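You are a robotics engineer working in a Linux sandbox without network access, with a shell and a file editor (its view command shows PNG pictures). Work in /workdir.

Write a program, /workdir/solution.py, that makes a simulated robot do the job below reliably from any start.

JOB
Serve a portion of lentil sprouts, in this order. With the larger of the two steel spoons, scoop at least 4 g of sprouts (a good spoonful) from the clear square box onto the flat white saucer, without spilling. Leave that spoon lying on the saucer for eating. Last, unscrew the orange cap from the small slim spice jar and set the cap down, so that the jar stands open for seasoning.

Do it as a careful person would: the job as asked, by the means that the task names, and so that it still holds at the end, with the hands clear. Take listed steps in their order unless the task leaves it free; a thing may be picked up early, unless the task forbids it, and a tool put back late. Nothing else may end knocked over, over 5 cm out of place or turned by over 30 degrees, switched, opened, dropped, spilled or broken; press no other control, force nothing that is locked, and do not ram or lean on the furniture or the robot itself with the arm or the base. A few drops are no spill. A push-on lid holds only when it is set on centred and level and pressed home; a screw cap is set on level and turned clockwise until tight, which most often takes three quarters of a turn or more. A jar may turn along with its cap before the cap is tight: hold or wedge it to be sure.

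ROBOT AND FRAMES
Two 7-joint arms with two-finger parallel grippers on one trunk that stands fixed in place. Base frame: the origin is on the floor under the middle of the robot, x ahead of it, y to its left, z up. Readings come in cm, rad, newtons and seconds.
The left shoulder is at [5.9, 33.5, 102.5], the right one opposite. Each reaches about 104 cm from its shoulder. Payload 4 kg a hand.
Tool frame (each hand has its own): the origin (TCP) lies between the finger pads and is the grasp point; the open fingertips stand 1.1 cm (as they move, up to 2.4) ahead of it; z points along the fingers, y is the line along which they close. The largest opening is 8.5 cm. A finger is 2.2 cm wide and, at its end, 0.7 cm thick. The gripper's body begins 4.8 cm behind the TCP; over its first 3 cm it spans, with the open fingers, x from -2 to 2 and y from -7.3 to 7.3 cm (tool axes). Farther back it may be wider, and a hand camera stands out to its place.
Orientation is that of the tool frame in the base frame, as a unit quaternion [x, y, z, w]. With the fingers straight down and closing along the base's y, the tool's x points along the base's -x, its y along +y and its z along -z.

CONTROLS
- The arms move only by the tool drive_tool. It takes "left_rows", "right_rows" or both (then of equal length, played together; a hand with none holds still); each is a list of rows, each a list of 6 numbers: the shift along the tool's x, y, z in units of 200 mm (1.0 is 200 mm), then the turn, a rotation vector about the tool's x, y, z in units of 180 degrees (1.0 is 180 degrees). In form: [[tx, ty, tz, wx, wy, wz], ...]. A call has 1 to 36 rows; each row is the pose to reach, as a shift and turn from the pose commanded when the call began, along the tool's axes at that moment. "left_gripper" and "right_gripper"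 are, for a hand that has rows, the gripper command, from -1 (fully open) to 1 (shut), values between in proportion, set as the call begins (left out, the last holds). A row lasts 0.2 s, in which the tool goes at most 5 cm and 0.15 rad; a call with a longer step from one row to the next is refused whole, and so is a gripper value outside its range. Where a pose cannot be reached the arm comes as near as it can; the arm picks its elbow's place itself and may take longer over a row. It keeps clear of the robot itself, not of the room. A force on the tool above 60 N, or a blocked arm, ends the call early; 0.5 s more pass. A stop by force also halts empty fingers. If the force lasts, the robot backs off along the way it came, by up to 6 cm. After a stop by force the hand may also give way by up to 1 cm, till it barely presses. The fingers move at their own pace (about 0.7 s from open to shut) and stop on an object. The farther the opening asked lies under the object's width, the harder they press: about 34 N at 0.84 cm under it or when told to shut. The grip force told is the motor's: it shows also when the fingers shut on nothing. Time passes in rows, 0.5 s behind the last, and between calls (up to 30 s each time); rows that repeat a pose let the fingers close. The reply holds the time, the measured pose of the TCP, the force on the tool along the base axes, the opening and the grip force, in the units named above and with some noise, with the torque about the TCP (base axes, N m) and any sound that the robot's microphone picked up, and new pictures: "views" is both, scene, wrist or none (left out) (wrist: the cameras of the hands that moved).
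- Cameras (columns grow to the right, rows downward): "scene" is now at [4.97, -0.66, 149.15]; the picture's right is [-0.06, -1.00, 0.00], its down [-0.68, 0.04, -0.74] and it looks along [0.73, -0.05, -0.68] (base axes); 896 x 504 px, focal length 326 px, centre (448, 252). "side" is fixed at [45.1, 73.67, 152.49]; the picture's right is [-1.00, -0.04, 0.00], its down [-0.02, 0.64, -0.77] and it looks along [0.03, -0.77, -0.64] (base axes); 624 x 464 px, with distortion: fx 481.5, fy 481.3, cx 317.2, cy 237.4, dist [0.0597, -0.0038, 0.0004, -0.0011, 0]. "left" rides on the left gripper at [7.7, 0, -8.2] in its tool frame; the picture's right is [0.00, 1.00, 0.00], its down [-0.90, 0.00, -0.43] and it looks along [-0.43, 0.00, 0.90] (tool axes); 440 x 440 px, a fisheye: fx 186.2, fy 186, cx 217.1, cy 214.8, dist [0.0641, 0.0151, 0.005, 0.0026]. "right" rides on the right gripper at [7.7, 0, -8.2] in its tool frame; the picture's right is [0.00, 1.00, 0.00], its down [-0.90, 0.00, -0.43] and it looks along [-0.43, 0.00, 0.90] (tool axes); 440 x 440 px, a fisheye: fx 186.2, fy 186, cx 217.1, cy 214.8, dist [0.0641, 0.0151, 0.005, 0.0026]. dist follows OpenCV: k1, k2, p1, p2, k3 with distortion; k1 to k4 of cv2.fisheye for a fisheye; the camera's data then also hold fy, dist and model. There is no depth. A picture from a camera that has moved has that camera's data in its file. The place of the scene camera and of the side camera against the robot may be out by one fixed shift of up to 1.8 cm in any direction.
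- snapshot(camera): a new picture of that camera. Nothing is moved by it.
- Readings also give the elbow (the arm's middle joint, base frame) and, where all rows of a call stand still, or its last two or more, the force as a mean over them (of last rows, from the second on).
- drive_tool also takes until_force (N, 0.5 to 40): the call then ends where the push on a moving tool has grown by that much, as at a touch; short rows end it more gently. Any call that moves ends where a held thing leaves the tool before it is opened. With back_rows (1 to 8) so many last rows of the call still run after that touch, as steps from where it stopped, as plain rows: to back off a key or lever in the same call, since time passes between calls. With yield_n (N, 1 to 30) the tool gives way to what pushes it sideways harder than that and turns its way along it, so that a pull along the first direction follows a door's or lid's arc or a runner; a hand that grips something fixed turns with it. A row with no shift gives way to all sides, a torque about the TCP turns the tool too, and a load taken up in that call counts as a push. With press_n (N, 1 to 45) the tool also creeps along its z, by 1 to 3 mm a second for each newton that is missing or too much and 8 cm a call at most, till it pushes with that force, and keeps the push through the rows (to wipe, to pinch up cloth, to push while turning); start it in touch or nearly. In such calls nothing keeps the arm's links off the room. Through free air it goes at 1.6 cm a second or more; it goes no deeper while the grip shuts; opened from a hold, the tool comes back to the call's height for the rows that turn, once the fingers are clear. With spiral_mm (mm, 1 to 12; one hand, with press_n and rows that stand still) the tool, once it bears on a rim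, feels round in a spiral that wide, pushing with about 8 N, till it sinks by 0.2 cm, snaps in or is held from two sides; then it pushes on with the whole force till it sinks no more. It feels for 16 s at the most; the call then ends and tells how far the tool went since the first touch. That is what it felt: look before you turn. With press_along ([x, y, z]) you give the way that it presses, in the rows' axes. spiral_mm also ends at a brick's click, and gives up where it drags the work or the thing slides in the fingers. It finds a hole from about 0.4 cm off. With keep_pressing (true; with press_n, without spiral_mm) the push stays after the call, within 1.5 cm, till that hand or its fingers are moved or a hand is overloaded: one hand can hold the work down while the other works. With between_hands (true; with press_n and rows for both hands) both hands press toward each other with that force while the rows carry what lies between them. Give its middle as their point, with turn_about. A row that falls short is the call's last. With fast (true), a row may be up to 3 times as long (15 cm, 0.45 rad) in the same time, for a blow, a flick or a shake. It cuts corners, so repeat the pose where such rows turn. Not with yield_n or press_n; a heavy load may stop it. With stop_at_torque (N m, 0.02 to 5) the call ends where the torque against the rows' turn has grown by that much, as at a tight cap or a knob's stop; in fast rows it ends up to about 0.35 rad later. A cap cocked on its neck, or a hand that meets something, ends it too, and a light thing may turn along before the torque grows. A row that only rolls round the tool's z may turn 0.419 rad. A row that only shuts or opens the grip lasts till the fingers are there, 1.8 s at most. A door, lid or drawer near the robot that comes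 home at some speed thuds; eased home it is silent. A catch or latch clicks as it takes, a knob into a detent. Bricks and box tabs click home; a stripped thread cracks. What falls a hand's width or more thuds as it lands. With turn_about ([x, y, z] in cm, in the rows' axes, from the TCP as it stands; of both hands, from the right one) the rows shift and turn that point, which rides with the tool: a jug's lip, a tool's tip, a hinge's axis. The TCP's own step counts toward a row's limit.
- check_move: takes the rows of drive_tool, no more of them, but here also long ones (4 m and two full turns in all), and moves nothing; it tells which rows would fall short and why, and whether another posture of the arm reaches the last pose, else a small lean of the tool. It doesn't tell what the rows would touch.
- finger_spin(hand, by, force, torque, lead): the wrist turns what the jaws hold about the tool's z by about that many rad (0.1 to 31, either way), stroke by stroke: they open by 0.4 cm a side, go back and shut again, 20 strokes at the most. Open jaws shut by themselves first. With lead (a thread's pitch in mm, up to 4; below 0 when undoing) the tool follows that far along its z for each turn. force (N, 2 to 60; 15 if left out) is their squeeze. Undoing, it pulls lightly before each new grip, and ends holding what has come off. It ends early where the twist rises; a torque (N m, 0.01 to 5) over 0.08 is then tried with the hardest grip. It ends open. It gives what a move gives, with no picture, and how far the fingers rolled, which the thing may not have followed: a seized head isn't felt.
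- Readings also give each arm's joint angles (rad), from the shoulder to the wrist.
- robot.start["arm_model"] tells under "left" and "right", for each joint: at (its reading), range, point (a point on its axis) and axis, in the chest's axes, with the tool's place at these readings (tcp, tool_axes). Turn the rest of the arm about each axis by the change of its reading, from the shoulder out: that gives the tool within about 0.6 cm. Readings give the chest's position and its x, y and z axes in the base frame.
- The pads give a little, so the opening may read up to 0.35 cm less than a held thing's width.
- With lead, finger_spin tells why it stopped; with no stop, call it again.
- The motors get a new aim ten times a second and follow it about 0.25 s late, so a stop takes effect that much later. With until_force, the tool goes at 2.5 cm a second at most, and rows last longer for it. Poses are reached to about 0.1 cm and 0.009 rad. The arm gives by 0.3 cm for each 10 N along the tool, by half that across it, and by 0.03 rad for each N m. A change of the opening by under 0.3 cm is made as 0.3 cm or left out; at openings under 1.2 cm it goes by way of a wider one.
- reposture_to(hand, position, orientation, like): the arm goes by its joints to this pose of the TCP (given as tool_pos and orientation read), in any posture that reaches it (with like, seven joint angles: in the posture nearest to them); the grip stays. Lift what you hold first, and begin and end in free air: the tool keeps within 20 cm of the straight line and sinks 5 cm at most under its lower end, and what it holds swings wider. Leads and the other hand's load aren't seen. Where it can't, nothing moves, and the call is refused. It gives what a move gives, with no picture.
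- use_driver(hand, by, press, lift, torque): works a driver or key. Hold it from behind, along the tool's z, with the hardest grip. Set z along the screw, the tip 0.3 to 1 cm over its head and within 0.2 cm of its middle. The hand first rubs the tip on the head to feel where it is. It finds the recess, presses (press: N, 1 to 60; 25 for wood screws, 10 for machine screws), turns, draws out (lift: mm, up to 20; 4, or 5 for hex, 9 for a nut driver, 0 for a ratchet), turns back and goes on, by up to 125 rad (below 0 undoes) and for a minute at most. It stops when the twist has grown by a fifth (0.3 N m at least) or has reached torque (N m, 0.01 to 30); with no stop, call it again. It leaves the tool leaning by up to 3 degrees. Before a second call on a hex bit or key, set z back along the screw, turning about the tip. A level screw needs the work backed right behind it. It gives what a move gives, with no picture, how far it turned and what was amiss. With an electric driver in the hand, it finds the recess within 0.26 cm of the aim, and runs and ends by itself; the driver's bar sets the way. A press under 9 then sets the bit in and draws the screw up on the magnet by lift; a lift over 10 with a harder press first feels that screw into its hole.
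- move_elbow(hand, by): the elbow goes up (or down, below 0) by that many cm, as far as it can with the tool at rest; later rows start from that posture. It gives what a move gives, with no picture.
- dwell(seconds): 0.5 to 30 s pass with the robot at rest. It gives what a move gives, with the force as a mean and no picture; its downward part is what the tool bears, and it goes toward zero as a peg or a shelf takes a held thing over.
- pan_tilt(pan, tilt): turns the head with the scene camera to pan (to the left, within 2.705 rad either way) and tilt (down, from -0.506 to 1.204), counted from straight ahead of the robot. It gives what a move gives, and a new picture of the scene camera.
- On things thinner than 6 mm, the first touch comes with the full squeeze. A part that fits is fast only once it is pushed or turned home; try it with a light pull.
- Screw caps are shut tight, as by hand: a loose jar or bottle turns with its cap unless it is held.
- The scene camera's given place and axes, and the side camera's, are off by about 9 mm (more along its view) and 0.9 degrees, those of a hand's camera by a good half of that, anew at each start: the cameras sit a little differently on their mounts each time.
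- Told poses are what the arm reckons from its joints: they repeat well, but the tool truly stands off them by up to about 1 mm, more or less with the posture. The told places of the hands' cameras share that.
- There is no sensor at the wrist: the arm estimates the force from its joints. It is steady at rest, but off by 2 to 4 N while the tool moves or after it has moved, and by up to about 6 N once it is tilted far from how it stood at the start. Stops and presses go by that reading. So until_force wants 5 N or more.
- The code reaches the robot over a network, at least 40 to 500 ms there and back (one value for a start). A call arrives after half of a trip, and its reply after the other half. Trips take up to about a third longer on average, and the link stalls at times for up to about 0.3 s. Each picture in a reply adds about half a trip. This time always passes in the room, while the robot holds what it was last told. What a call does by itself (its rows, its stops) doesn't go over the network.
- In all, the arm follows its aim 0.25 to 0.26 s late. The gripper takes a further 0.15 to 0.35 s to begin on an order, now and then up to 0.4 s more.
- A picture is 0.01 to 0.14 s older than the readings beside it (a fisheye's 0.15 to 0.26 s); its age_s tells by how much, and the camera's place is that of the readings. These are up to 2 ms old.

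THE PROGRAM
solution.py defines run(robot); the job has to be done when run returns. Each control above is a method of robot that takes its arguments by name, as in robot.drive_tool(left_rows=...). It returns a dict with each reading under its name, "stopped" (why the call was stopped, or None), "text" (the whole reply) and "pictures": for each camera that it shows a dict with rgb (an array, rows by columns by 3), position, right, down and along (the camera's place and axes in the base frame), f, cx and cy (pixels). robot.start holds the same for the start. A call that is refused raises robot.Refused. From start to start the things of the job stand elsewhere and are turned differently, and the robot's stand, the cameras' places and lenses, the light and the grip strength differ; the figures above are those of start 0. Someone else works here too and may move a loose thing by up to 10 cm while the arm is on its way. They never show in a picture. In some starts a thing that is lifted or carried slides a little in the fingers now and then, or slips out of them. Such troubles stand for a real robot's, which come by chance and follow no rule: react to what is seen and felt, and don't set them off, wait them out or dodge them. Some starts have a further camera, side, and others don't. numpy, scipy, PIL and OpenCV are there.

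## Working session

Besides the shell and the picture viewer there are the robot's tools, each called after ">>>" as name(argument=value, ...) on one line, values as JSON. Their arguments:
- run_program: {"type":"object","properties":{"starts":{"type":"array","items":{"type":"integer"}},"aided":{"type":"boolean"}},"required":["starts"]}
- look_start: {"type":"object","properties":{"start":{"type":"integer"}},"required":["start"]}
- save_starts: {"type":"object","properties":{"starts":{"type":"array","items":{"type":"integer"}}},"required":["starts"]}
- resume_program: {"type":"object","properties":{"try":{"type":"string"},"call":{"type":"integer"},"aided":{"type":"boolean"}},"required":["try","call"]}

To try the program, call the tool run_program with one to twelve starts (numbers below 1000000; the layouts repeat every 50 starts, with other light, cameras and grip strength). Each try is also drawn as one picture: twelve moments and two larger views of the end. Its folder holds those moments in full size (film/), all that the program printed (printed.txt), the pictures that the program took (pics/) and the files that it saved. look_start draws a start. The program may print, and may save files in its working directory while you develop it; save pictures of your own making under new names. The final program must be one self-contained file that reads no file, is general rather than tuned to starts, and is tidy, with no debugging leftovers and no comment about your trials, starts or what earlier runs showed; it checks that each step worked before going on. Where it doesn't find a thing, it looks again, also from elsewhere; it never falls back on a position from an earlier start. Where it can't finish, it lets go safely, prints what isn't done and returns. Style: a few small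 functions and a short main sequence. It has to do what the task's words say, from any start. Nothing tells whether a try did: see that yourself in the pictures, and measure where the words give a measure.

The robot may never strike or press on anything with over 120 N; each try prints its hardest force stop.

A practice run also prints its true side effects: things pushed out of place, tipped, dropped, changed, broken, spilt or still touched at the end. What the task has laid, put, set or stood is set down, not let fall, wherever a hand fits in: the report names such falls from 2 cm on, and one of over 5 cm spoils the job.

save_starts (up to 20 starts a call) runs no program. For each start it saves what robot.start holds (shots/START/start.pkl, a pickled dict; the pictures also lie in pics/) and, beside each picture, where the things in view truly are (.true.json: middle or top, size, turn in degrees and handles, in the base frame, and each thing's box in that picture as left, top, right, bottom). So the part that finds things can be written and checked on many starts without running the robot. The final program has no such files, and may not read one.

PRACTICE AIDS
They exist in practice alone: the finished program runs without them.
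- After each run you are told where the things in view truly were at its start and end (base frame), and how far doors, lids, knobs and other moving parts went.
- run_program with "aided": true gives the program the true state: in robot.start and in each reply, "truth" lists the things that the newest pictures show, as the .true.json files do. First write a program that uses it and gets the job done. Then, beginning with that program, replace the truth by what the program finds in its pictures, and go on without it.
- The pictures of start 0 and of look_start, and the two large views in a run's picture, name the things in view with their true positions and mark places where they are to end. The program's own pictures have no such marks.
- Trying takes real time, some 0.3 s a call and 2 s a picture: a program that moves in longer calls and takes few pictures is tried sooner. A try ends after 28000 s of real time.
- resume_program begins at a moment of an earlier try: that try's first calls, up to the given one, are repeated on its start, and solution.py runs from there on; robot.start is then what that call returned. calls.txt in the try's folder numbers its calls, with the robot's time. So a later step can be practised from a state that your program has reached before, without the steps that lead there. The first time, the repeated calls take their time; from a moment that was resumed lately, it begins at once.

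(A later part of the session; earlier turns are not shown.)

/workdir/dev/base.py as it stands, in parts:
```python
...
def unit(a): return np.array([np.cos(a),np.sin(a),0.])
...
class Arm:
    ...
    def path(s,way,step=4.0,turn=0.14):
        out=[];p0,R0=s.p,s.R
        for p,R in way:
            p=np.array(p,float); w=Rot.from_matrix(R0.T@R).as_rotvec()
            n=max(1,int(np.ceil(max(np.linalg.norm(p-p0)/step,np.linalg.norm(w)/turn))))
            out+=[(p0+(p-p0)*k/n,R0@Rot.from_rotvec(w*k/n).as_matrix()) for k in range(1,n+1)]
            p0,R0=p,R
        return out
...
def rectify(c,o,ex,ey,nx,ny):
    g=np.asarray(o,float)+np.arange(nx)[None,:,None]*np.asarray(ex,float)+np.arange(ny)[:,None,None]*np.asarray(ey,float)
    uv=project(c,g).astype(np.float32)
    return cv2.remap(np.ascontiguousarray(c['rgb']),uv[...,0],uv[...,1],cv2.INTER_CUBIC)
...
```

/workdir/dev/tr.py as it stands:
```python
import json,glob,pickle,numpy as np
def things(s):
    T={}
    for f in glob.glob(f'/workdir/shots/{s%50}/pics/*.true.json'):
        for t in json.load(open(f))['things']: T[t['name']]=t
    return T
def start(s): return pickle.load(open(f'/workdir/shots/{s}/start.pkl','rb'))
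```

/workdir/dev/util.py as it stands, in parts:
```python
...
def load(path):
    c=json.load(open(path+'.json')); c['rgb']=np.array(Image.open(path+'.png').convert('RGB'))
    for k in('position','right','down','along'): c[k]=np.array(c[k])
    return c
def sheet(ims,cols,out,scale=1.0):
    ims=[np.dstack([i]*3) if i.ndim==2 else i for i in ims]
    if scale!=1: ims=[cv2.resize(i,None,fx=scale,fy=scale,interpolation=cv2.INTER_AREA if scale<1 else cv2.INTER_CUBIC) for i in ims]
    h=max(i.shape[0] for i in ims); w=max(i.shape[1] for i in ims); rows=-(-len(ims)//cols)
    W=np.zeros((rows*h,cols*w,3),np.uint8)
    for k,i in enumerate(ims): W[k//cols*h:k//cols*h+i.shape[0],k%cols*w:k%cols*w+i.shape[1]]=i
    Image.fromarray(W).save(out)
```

View /tmp/a.png

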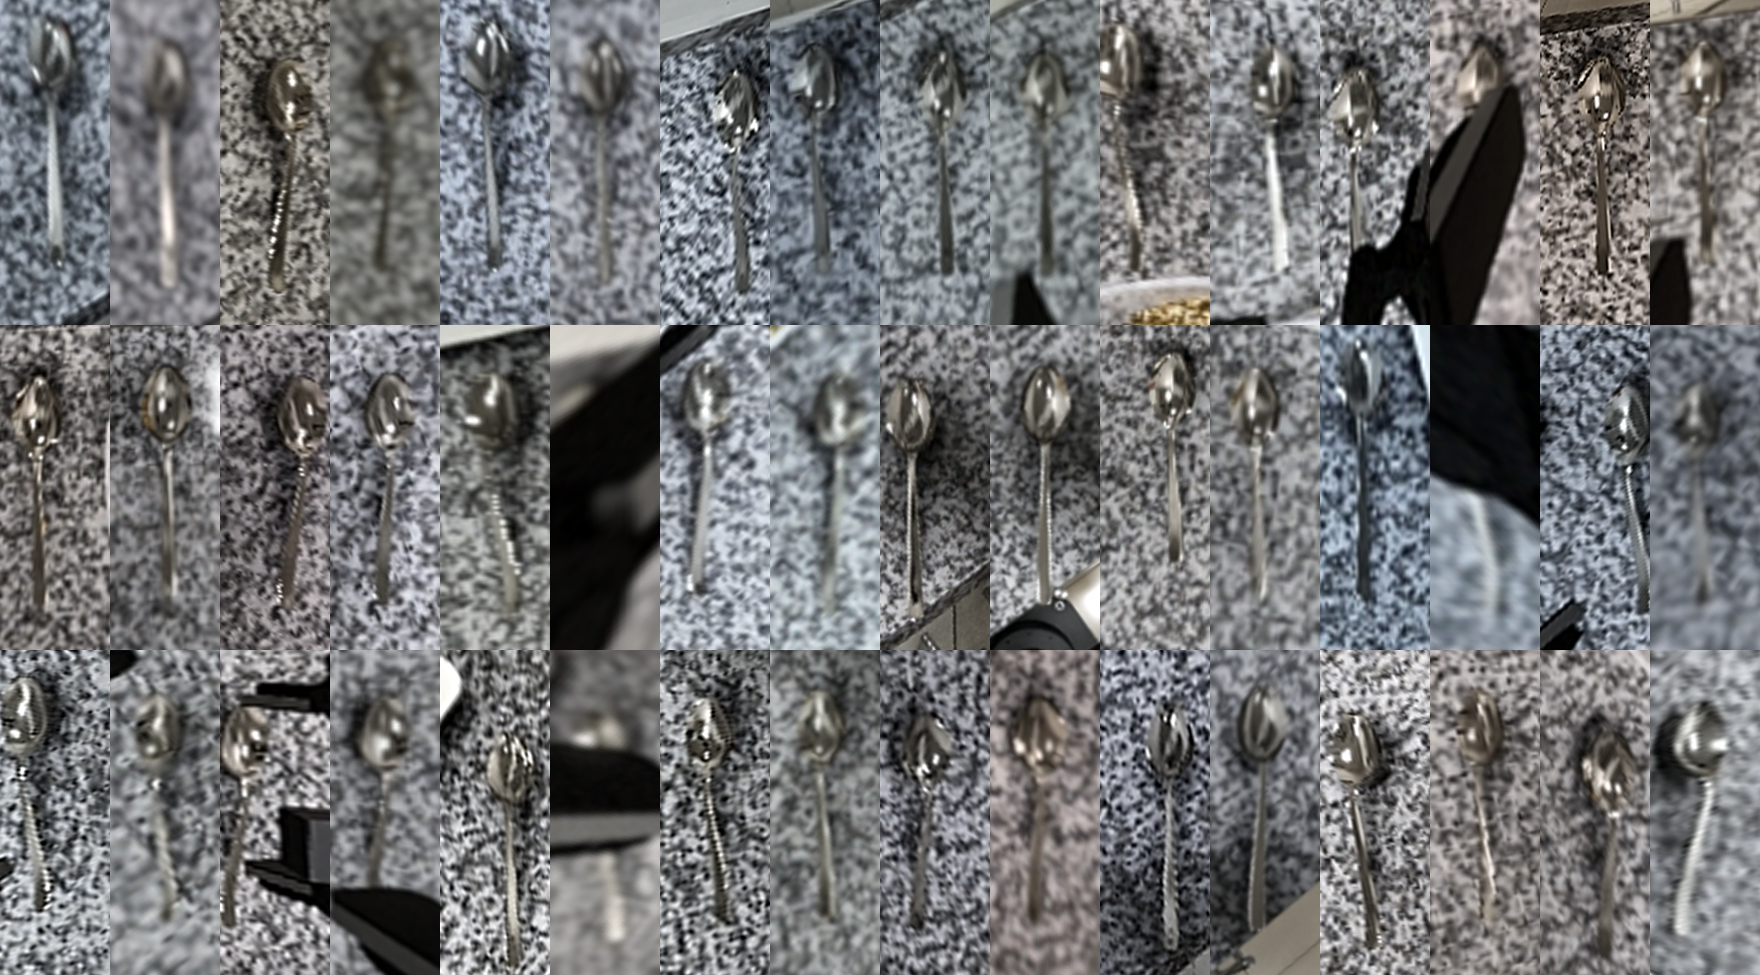

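```bash
cd /workdir && python3 - <<'E'
import sys; sys.path.insert(0,'dev')
from tr import *; from util import *; from base import *
ims=[]
for s in range(0,16):
    t=things(s)['spoon']; u=unit(np.radians(t['yaw'])); v=np.cross([0,0,1],u); k=0.1
    for cam in('scene','right'):
        im=rectify(start(s)['pictures'][cam],np.array(t['centre'])+13*u+5.5*v,-v*k,-u*k,110,260).astype(np.float32)
        b=cv2.GaussianBlur(im,(0,0),2)+8
        w=np.log((b[...,0]+b[...,1])/2/b[...,2]); w-=np.median(w)
        ims.append(np.clip(100+w*900,0,255).astype(np.uint8))
sheet(ims,16,'/tmp/a.png')
E
```

```text
(no output)
```

View /tmp/a.png

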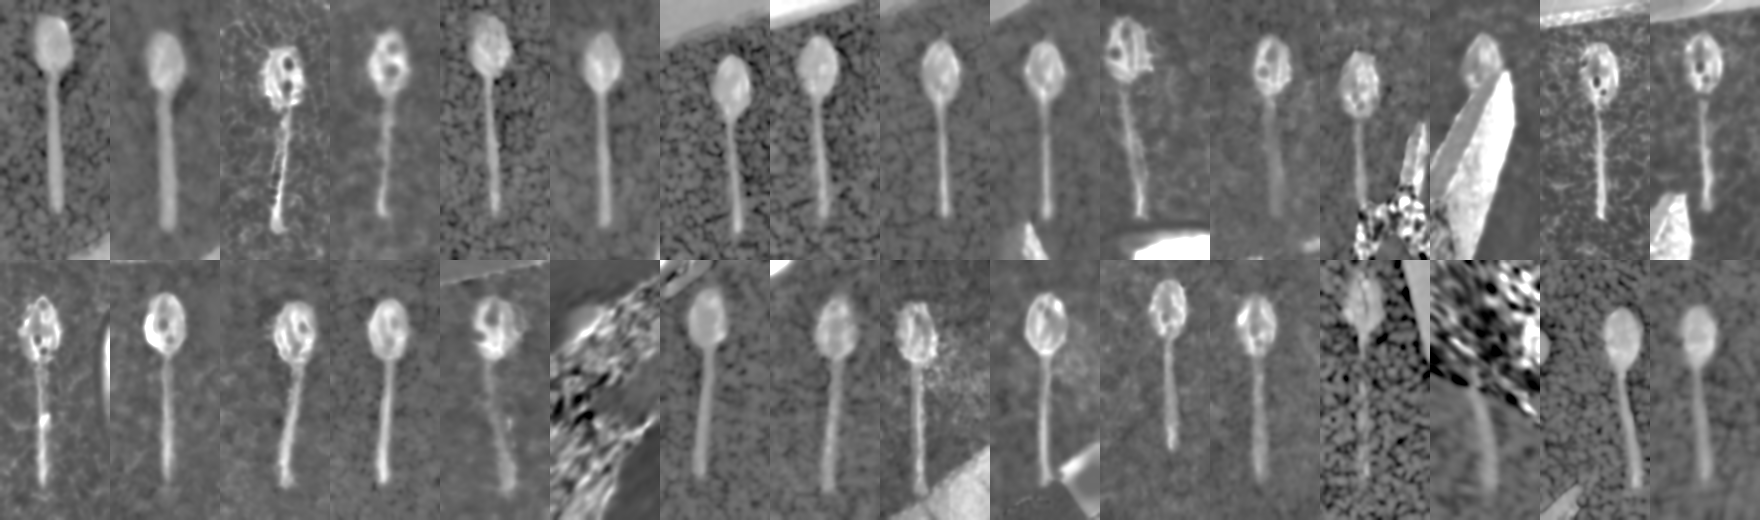

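```bash
cd /workdir && python3 - <<'E'
import sys,glob; sys.path.insert(0,'dev')
from tr import *; from util import *; from base import *
ims=[];k=0.06
for s in (100,200,300,450):
    fs=sorted(glob.glob(f'runs/011_start{s}/pics/*right.png'))
    c=load(fs[5][:-4]); im=rectify(c,[56+11,3.1+11,96.6],[0,-k,0],[-k,0,0],367,367).copy()
    for q in (-8.8,0,8.8):
        a=int((11+q)/k); cv2.line(im,(a,0),(a,366),(255,0,0),1); cv2.line(im,(0,a),(366,a),(255,0,0),1)
    ims.append(im)
for s in (100,200,300,450):
    fs=sorted(glob.glob(f'runs/011_start{s}/pics/*right.png'))
    ims.append(load(fs[-7][:-4])['rgb'][:367,36:403])
for s in (100,200):
    fs=sorted(glob.glob(f'runs/011_start{s}/pics/*right.png'))
    ims.append(load(fs[-4][:-4])['rgb'][:367,36:403])
    fs=sorted(glob.glob(f'runs/011_start{s}/pics/*left.png'))
    ims.append(load(fs[2][:-4])['rgb'][:367,36:403])
sheet(ims,4,'/tmp/a.png')
E
```

```text
(no output)
```

View /tmp/a.png

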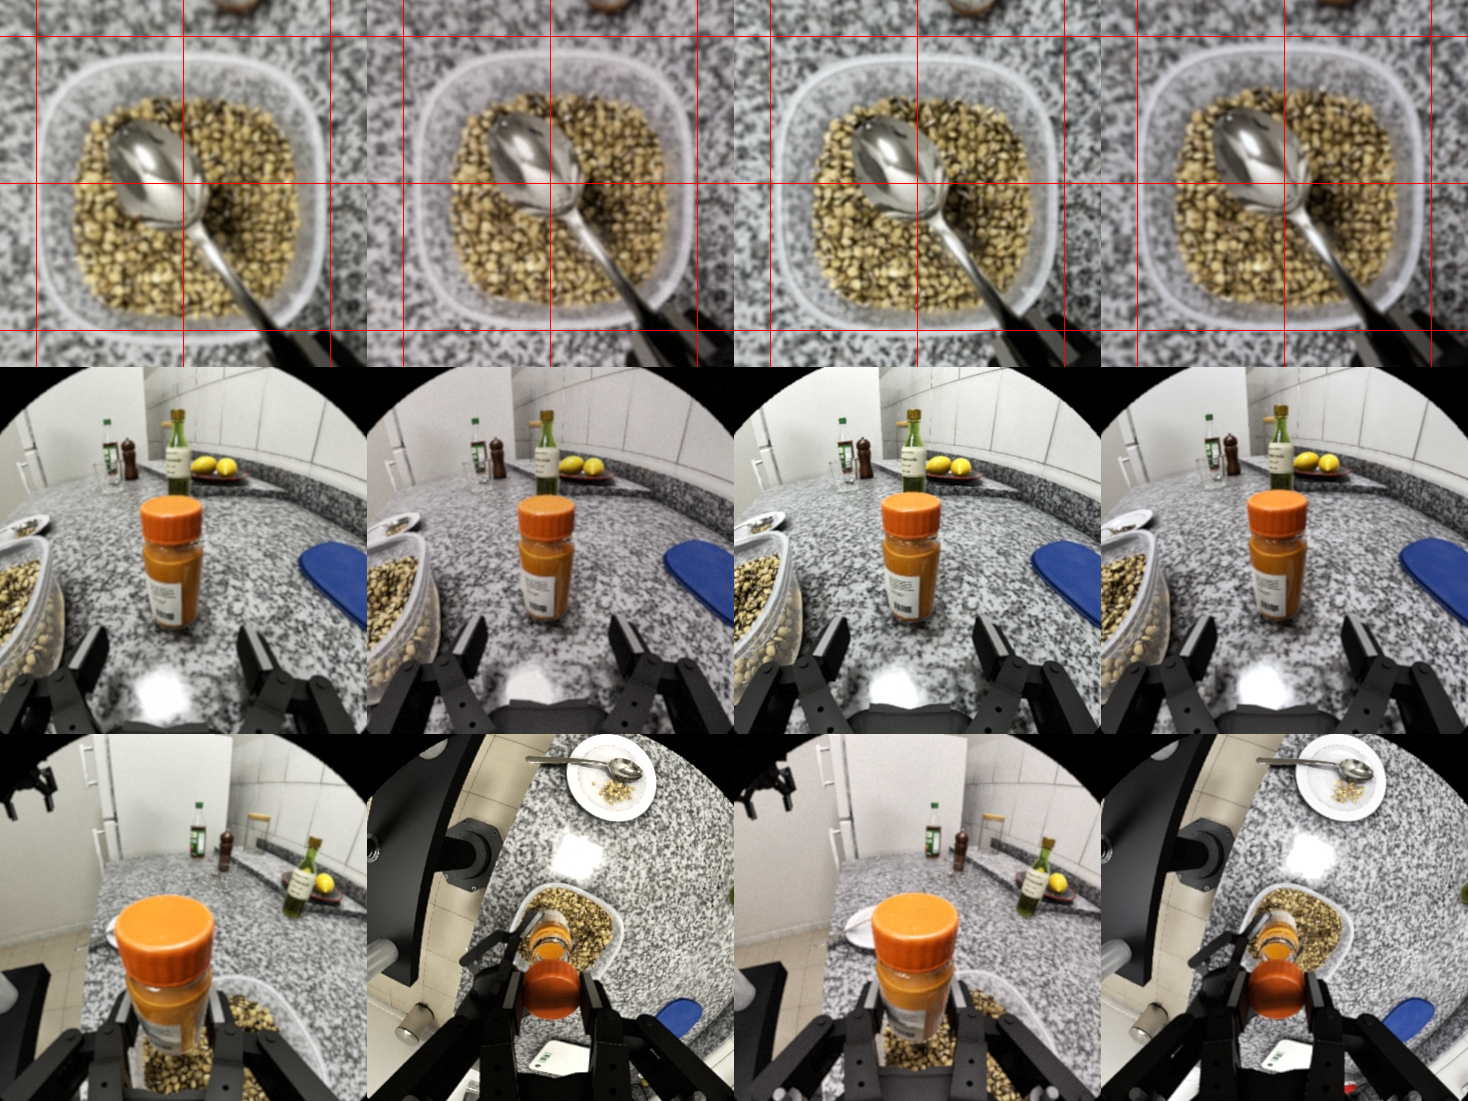

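```bash
cd /workdir && ls && cat dev/base.py && cat dev/e7.py
```

```text
dev
ls_truth.py
pics
runs
shots
solution.py
start0
import numpy as np, cv2, pickle
from scipy.spatial.transform import Rotation as Rot
TOP=90.0
def unit(a): return np.array([np.cos(a),np.sin(a),0.])
def frame(heading, lean=0.0):
    """tool +x towards heading; lean>0 swings the fingers towards heading"""
    h=unit(heading); d=np.array([0,0,-1.])
    z=np.cos(lean)*d+np.sin(lean)*h; x=np.cos(lean)*h-np.sin(lean)*d
    return np.column_stack([x,np.cross(z,x),z])
class Arm:
    def __init__(s,robot,side):
        s.robot=robot; s.side=side; s.read(robot.start); s.sync()
    def read(s,r):
        s.r=r; s.mp=np.array(r[s.side+'_tool_pos'],float); s.mR=Rot.from_quat(r[s.side+'_orientation']).as_matrix()
        s.width=r[s.side+'_grip_width']; s.force=np.array(r[s.side+'_wrist_force']); s.q=np.array(r[s.side+'_joint angles'])
    def sync(s): s.p,s.R=s.mp.copy(),s.mR.copy()
    def rows(s,poses):
        return [list(map(float,np.r_[s.R.T@(p-s.p)/20,Rot.from_matrix(s.R.T@R).as_rotvec()/np.pi])) for p,R in poses]
    def play(s,poses,grip=None,**kw):
        for i in range(0,len(poses),36):
            part=poses[i:i+36]
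            a={s.side+'_rows':s.rows(part)}
            if grip is not None: a[s.side+'_gripper']=grip
            k=dict(kw)
            if i+36<len(poses): k.pop('views',None)
            r=s.robot.drive_tool(**a,**k); s.read(r)
            s.p,s.R=part[-1][0].copy(),part[-1][1].copy()
            if r['stopped'] or np.linalg.norm(s.p-s.mp)>0.6:
                print('STOP/short',r['stopped'],s.p.round(1),s.mp); s.sync(); return r
        return r
    def path(s,way,step=4.0,turn=0.14):
        out=[];p0,R0=s.p,s.R
        for p,R in way:
            p=np.array(p,float); w=Rot.from_matrix(R0.T@R).as_rotvec()
            n=max(1,int(np.ceil(max(np.linalg.norm(p-p0)/step,np.linalg.norm(w)/turn))))
            out+=[(p0+(p-p0)*k/n,R0@Rot.from_rotvec(w*k/n).as_matrix()) for k in range(1,n+1)]
            p0,R0=p,R
        return out
    def go(s,p,R=None,step=4.0,turn=0.14,hold=0,**kw):
        P=s.path([(p,s.R if R is None else R)],step,turn)
        return s.play(P+[P[-1]]*hold,**kw)
def truth(r): return {t['name']:t for t in r.get('truth',[])}
def cam_axes(c): return np.array([c['right'],c['down'],c['along']],float)
def project(c,P):
    q=(np.asarray(P,float)-c['position'])@cam_axes(c).T
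    x,y,z=q[...,0],q[...,1],q[...,2]
    if c.get('model')=='fisheye':
        r=np.hypot(x,y)+1e-9; t=np.arctan2(r,z); k=c['dist']; t2=t*t
        s=t*(1+t2*(k[0]+t2*(k[1]+t2*(k[2]+t2*k[3]))))/r
        u,v=x*s,y*s
    else:
        z=np.maximum(z,1e-3); u,v=x/z,y/z
        if 'dist' in c:
            k=c['dist']; r2=u*u+v*v; s=1+r2*(k[0]+r2*(k[1]+r2*k[4]))
            u,v=u*s+2*k[2]*u*v+k[3]*(r2+2*u*u), v*s+k[2]*(r2+2*v*v)+2*k[3]*u*v
    return np.stack([c['f']*u+c['cx'],c.get('fy',c['f'])*v+c['cy']],-1)
def rectify(c,o,ex,ey,nx,ny):
    g=np.asarray(o,float)+np.arange(nx)[None,:,None]*np.asarray(ex,float)+np.arange(ny)[:,None,None]*np.asarray(ey,float)
    uv=project(c,g).astype(np.float32)
    return cv2.remap(np.ascontiguousarray(c['rgb']),uv[...,0],uv[...,1],cv2.INTER_CUBIC)
def hpath(A,p,h0,h1,l0=0,l1=0,step=4.0):
    n=int(np.ceil(max(1,np.linalg.norm(np.array(p)-A.p)/step,(abs(h1-h0)+abs(l1-l0))/0.14)))
    return [(A.p+(np.array(p)-A.p)*k/n,frame(h0+(h1-h0)*k/n,l0+(l1-l0)*k/n)) for k in range(1,n+1)]
rad=np.radians
def spoonR(h,pitch,roll=0):
    return Rot.from_euler('ZYX',[h,pitch,roll]).as_matrix()
def run(robot):
    A=Arm(robot,'right'); L=Arm(robot,'left')
    T=truth(robot.start); last={}
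    def see(tag,arm=None,name=None,cam=None):
        r=robot.snapshot(camera=cam or arm.side); t=truth(r)
        for k in t:
            if k in T and k in('saucer','sprout box','spice jar','spoon') and k!=name and np.linalg.norm(np.subtract(t[k]['centre'],T[k]['centre']))>0.25: print('   MOVED',k,T[k]['centre'],t[k]['centre'],t[k]['yaw'])
        T.update(t)
        if name and name in t:
            rel=(arm.mR.T@(np.array(t[name]['centre'])-arm.mp)).round(1)
            print(tag,name,'rel',rel,'z',t[name]['centre'][2],'yaw',t[name]['yaw'],'tilt',t[name]['tilt'],'w',arm.width,arm.r[arm.side+'_grasp_force'])
    L.play(hpath(L,[30,50,116],-np.pi,-0.7))
    sp=T['spoon']; yaw=rad(sp['yaw']); c=np.array(sp['centre'])
    A.play(hpath(A,c-5*unit(yaw)+[0,0,12],np.pi,yaw,0,0.5),grip=0.3)
    for _ in range(3):
        see('hover',A); yaw=rad(T['spoon']['yaw']); c=np.array(T['spoon']['centre']); g=c-4.4*unit(yaw); g[2]=95
        if np.linalg.norm(g-A.p)<0.5: break
        A.go(g,frame(yaw,0.5))
    A.go(g-[0,0,2.25],step=1); A.go(A.p,grip=1,hold=5); see('grip',A,'spoon')
    S0=spoonR(yaw,0); b0=c+6.5*unit(yaw); b0[2]=90
    off=S0.T@(A.p-b0); Rg=S0.T@A.R
    def tool(b,h,pitch,roll=0):
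        S=spoonR(*rad([h,pitch,roll])); return (np.array(b)+S@off,S@Rg)
    def do(tag,way,step=4,turn=0.14):
        P=A.path(way,step,turn); r=A.play(P+[P[-1]]); see(tag,A,'spoon'); return not r['stopped']
    if not do('lift',[(A.p+[0,0,9],A.R)],2): return
    box=np.array(T['sprout box']['centre'])*[1,1,0]; h=36
    if not do('over',[tool(box+[0,0,100],h,10)]): return
    box=np.array(T['sprout box']['centre'])*[1,1,0]
    def at(s,z,p): return tool(box+s*unit(rad(h))+[0,0,z],h,p)
    if not do('in',[at(-3.5,98,42),at(-3.5,94.8,42)],2): return
    if not do('scoop',[at(0,92.3,38),at(3,92,26),at(3,94,14),at(2,99,-8)],0.6,0.05): return
    sc=np.array(T['saucer']['centre'])*[1,1,0]
    if not do('carry',[tool(sc+[0,0,99],25,-8)],1.5): return
    sc=np.array(T['saucer']['centre'])*[1,1,0]
    if not do('dump1',[tool(sc+[0,0,93.5],25,0),tool(sc+[-.7,0,93.2],25,22,42)],1,0.07): return
    if not do('dump3',[tool(sc+[-1,0,93.4],25,30,55),tool(sc+[-1,0.5,93.8],25,35,68),tool(sc+[-1,1,95],25,35,68)],0.5,0.04): return
    sc=np.array(T['saucer']['centre'])*[1,1,0]
    b=sc+2.8*unit(rad(25))+2*unit(rad(115))
    if not do('lay',[tool(b+[0,0,95],25,5),tool(b+[0,0,91.3],25,5)],1): return
    A.go(A.p,grip=0.4,hold=3); A.go(A.p+[0,0,8],step=2); see('left',A,'spoon')
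    A.go([50,-15,112],frame(rad(60),rad(30)),grip=-1)
    h=rad(65)
    jar=np.array(T['spice jar']['centre'])*[1,1,0]+[0,0,90]
    A.go(jar-9*unit(h)+[0,0,10],frame(h,rad(72))); see('hover',A)
    jar=np.array(T['spice jar']['centre'])*[1,1,0]+[0,0,90]
    A.go(jar-6*unit(h)+[0,0,4]);see('hover',A)
    A.go(jar-0.8*unit(h)+[0,0,4],step=2); A.go(A.p,grip=1,hold=5); see('grip',A,'spice jar'); home=(A.p,A.R)
    r=A.go(A.p+[0,0,9],step=2,hold=1); see('lift',A,'spice jar')
    if r['stopped']: return
    m=np.array([52,6,99.]); h=rad(75)
    r=A.go(m-0.8*unit(h)+[0,0,4],frame(h,rad(72)),step=3,hold=1); see('carry',A,'spice jar')
    if r['stopped']: return
    m=np.array(T['lid']['centre'])-[0,0,9.4]
    L.play(hpath(L,[46,20,117],-0.7,rad(35)),grip=-0.4)
    L.go(m+[0,0,16]); L.go(m+[0,0,10.8],step=1.5)
    z=L.p[2]
    for k in range(8):
        x=L.go(L.p,grip=1,hold=3); w=L.width
        P=L.path([(L.p+[0,0,0.07],frame(rad(115)))],turn=0.25 if k else 0.1); x=L.play(P[:2]); t1=x['left_torque'][2]; x=L.play(P[2:]); z+=0.07
        if k>=3:
            A.read(x); z0=(L.mp[2],A.mp[2],L.force[2],A.force[2])
            x=L.go(L.p+[0,0,0.7],hold=1); A.read(x)
            d=np.subtract((L.mp[2],A.mp[2],L.force[2],A.force[2]),z0); print('stroke',k,w,t1,'pull',d.round(2),x['time'])
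            if d[0]>0.6 and abs(d[2])<6: break
            L.go(L.p-[0,0,0.7])
        else: print('stroke',k,w,t1,x['left_torque'][2])
        L.go(L.p,grip=-0.25,hold=2)
        L.go([m[0],m[1],z],frame(rad(35)),turn=0.4)
    see('off',L,'lid'); L.go(L.p+[0,0,4],step=2); see('off',L,'lid')
    L.go([50,48,112],frame(0)); see('carry',L,'lid'); L.go([50,48,94]); L.go([50,48,91],until_force=5); see('down',L,'lid')
    L.go(L.p,grip=-0.5,hold=3); L.go(L.p+[0,0,15])
    A.go(home[0]+[0,0,9],home[1],step=3); see('back',A,'spice jar'); A.go(home[0]+[0,0,1.5]); A.go(home[0]-[0,0,1],until_force=5); see('down',A,'spice jar')
    A.go(A.p,grip=-1,hold=4); A.go(A.p-7*unit(rad(65))); A.go(A.p+[0,0,15]); see('end',A,'spice jar')
```

```bash
cd /workdir && cat dev/util.py dev/tr.py dev/show.py && ls dev runs runs/011_start100 runs/011_start100/pics | head -120 && cat shots/0/pics/*scene.true.json | head -80
```

```text
import json,numpy as np,cv2,sys,pickle
sys.path.insert(0,'/workdir/dev')
from PIL import Image
def load(path):
    c=json.load(open(path+'.json')); c['rgb']=np.array(Image.open(path+'.png').convert('RGB'))
    for k in('position','right','down','along'): c[k]=np.array(c[k])
    return c
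def sheet(ims,cols,out,scale=1.0):
    ims=[np.dstack([i]*3) if i.ndim==2 else i for i in ims]
    if scale!=1: ims=[cv2.resize(i,None,fx=scale,fy=scale,interpolation=cv2.INTER_AREA if scale<1 else cv2.INTER_CUBIC) for i in ims]
    h=max(i.shape[0] for i in ims); w=max(i.shape[1] for i in ims); rows=-(-len(ims)//cols)
    W=np.zeros((rows*h,cols*w,3),np.uint8)
    for k,i in enumerate(ims): W[k//cols*h:k//cols*h+i.shape[0],k%cols*w:k%cols*w+i.shape[1]]=i
    Image.fromarray(W).save(out)
import json,glob,pickle,numpy as np
def things(s):
    T={}
    for f in glob.glob(f'/workdir/shots/{s%50}/pics/*.true.json'):
        for t in json.load(open(f))['things']: T[t['name']]=t
    return T
def start(s): return pickle.load(open(f'/workdir/shots/{s}/start.pkl','rb'))
import sys,glob; sys.path.insert(0,'/workdir/dev')
from util import *
d=glob.glob('/workdir/runs/'+sys.argv[1]+'*')[0]+'/pics/'
fs=sorted(f for p in sys.argv[2].split(',') for f in glob.glob(d+'*'+p+'*.png'))
if len(sys.argv)>5: fs=eval('fs['+sys.argv[5]+']')
ims=[]
for f in fs:
    im=np.array(Image.open(f).convert('RGB')); cv2.putText(im,f.split('/')[-1][:-4],(5,18),0,0.6,(255,255,0),2); ims.append(im)
sheet(ims,int(sys.argv[3]),'/tmp/a.png',float(sys.argv[4])); print(len(ims))
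dev:
base.py
e1.py
e2.py
e3.py
e4.py
e5.py
e6.py
e7.py
show.py
tr.py
util.py

runs:
003_start0
004_start0
005_start0
006_start0
007_start0
008_start0
009_start0
010_start0
010_start50
011_start100
011_start150
011_start200
011_start250
011_start300
011_start350
011_start400
011_start450

runs/011_start100:
calls.txt
film
film.png
pics
printed.txt
solution.py

runs/011_start100/pics:
000_left.json
000_left.png
000_right.json
000_right.png
000_scene.json
000_scene.png
000_side.json
000_side.png
004_right.json
004_right.png
006_right.json
006_right.png
010_right.json
010_right.png
012_right.json
012_right.png
014_right.json
014_right.png
017_right.json
017_right.png
020_right.json
020_right.png
023_right.json
023_right.png
025_right.json
025_right.png
028_right.json
028_right.png
030_right.json
030_right.png
034_right.json
034_right.png
038_right.json
038_right.png
040_right.json
040_right.png
044_right.json
044_right.png
047_right.json
047_right.png
049_right.json
049_right.png
078_left.json
078_left.png
081_left.json
081_left.png
083_left.json
083_left.png
087_left.json
087_left.png
092_right.json
092_right.png
095_right.json
095_right.png
100_right.json
100_right.png
{"time_s": 0.0, "things": [{"name": "spoon", "centre": [51.6, -15.6, 90.9], "size": [18.9, 3.9, 1.8], "yaw": -35.0, "tilt": 0, "foot_top_z": [90.0, 91.8], "handles": [[49.4, -14.1, 90.8]], "box": [484, 267, 524, 326]}, {"name": "sprout box", "centre": [56.0, 3.1, 93.3], "size": [17.6, 17.6, 6.6], "yaw": -90.0, "tilt": 0, "foot_top_z": [90.0, 96.6], "box": [381, 240, 461, 310]}, {"name": "saucer", "centre": [51.6, 31.1, 90.9], "size": [15.0, 15.0, 1.9], "yaw": 74.0, "tilt": 0, "foot_top_z": [90.0, 91.9], "box": [257, 275, 330, 330]}, {"name": "spice jar", "centre": [74.3, -0.3, 95.0], "size": [4.3, 4.3, 10.0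], "yaw": -140.0, "tilt": 0, "foot_top_z": [90.0, 100.0], "box": [426, 212, 442, 239]}, {"name": "lid", "centre": [74.3, -0.3, 99.4], "size": [3.9, 3.9, 1.8], "yaw": -140.0, "tilt": 0, "foot_top_z": [98.5, 100.3], "box": [426, 200, 441, 214]}]}
```

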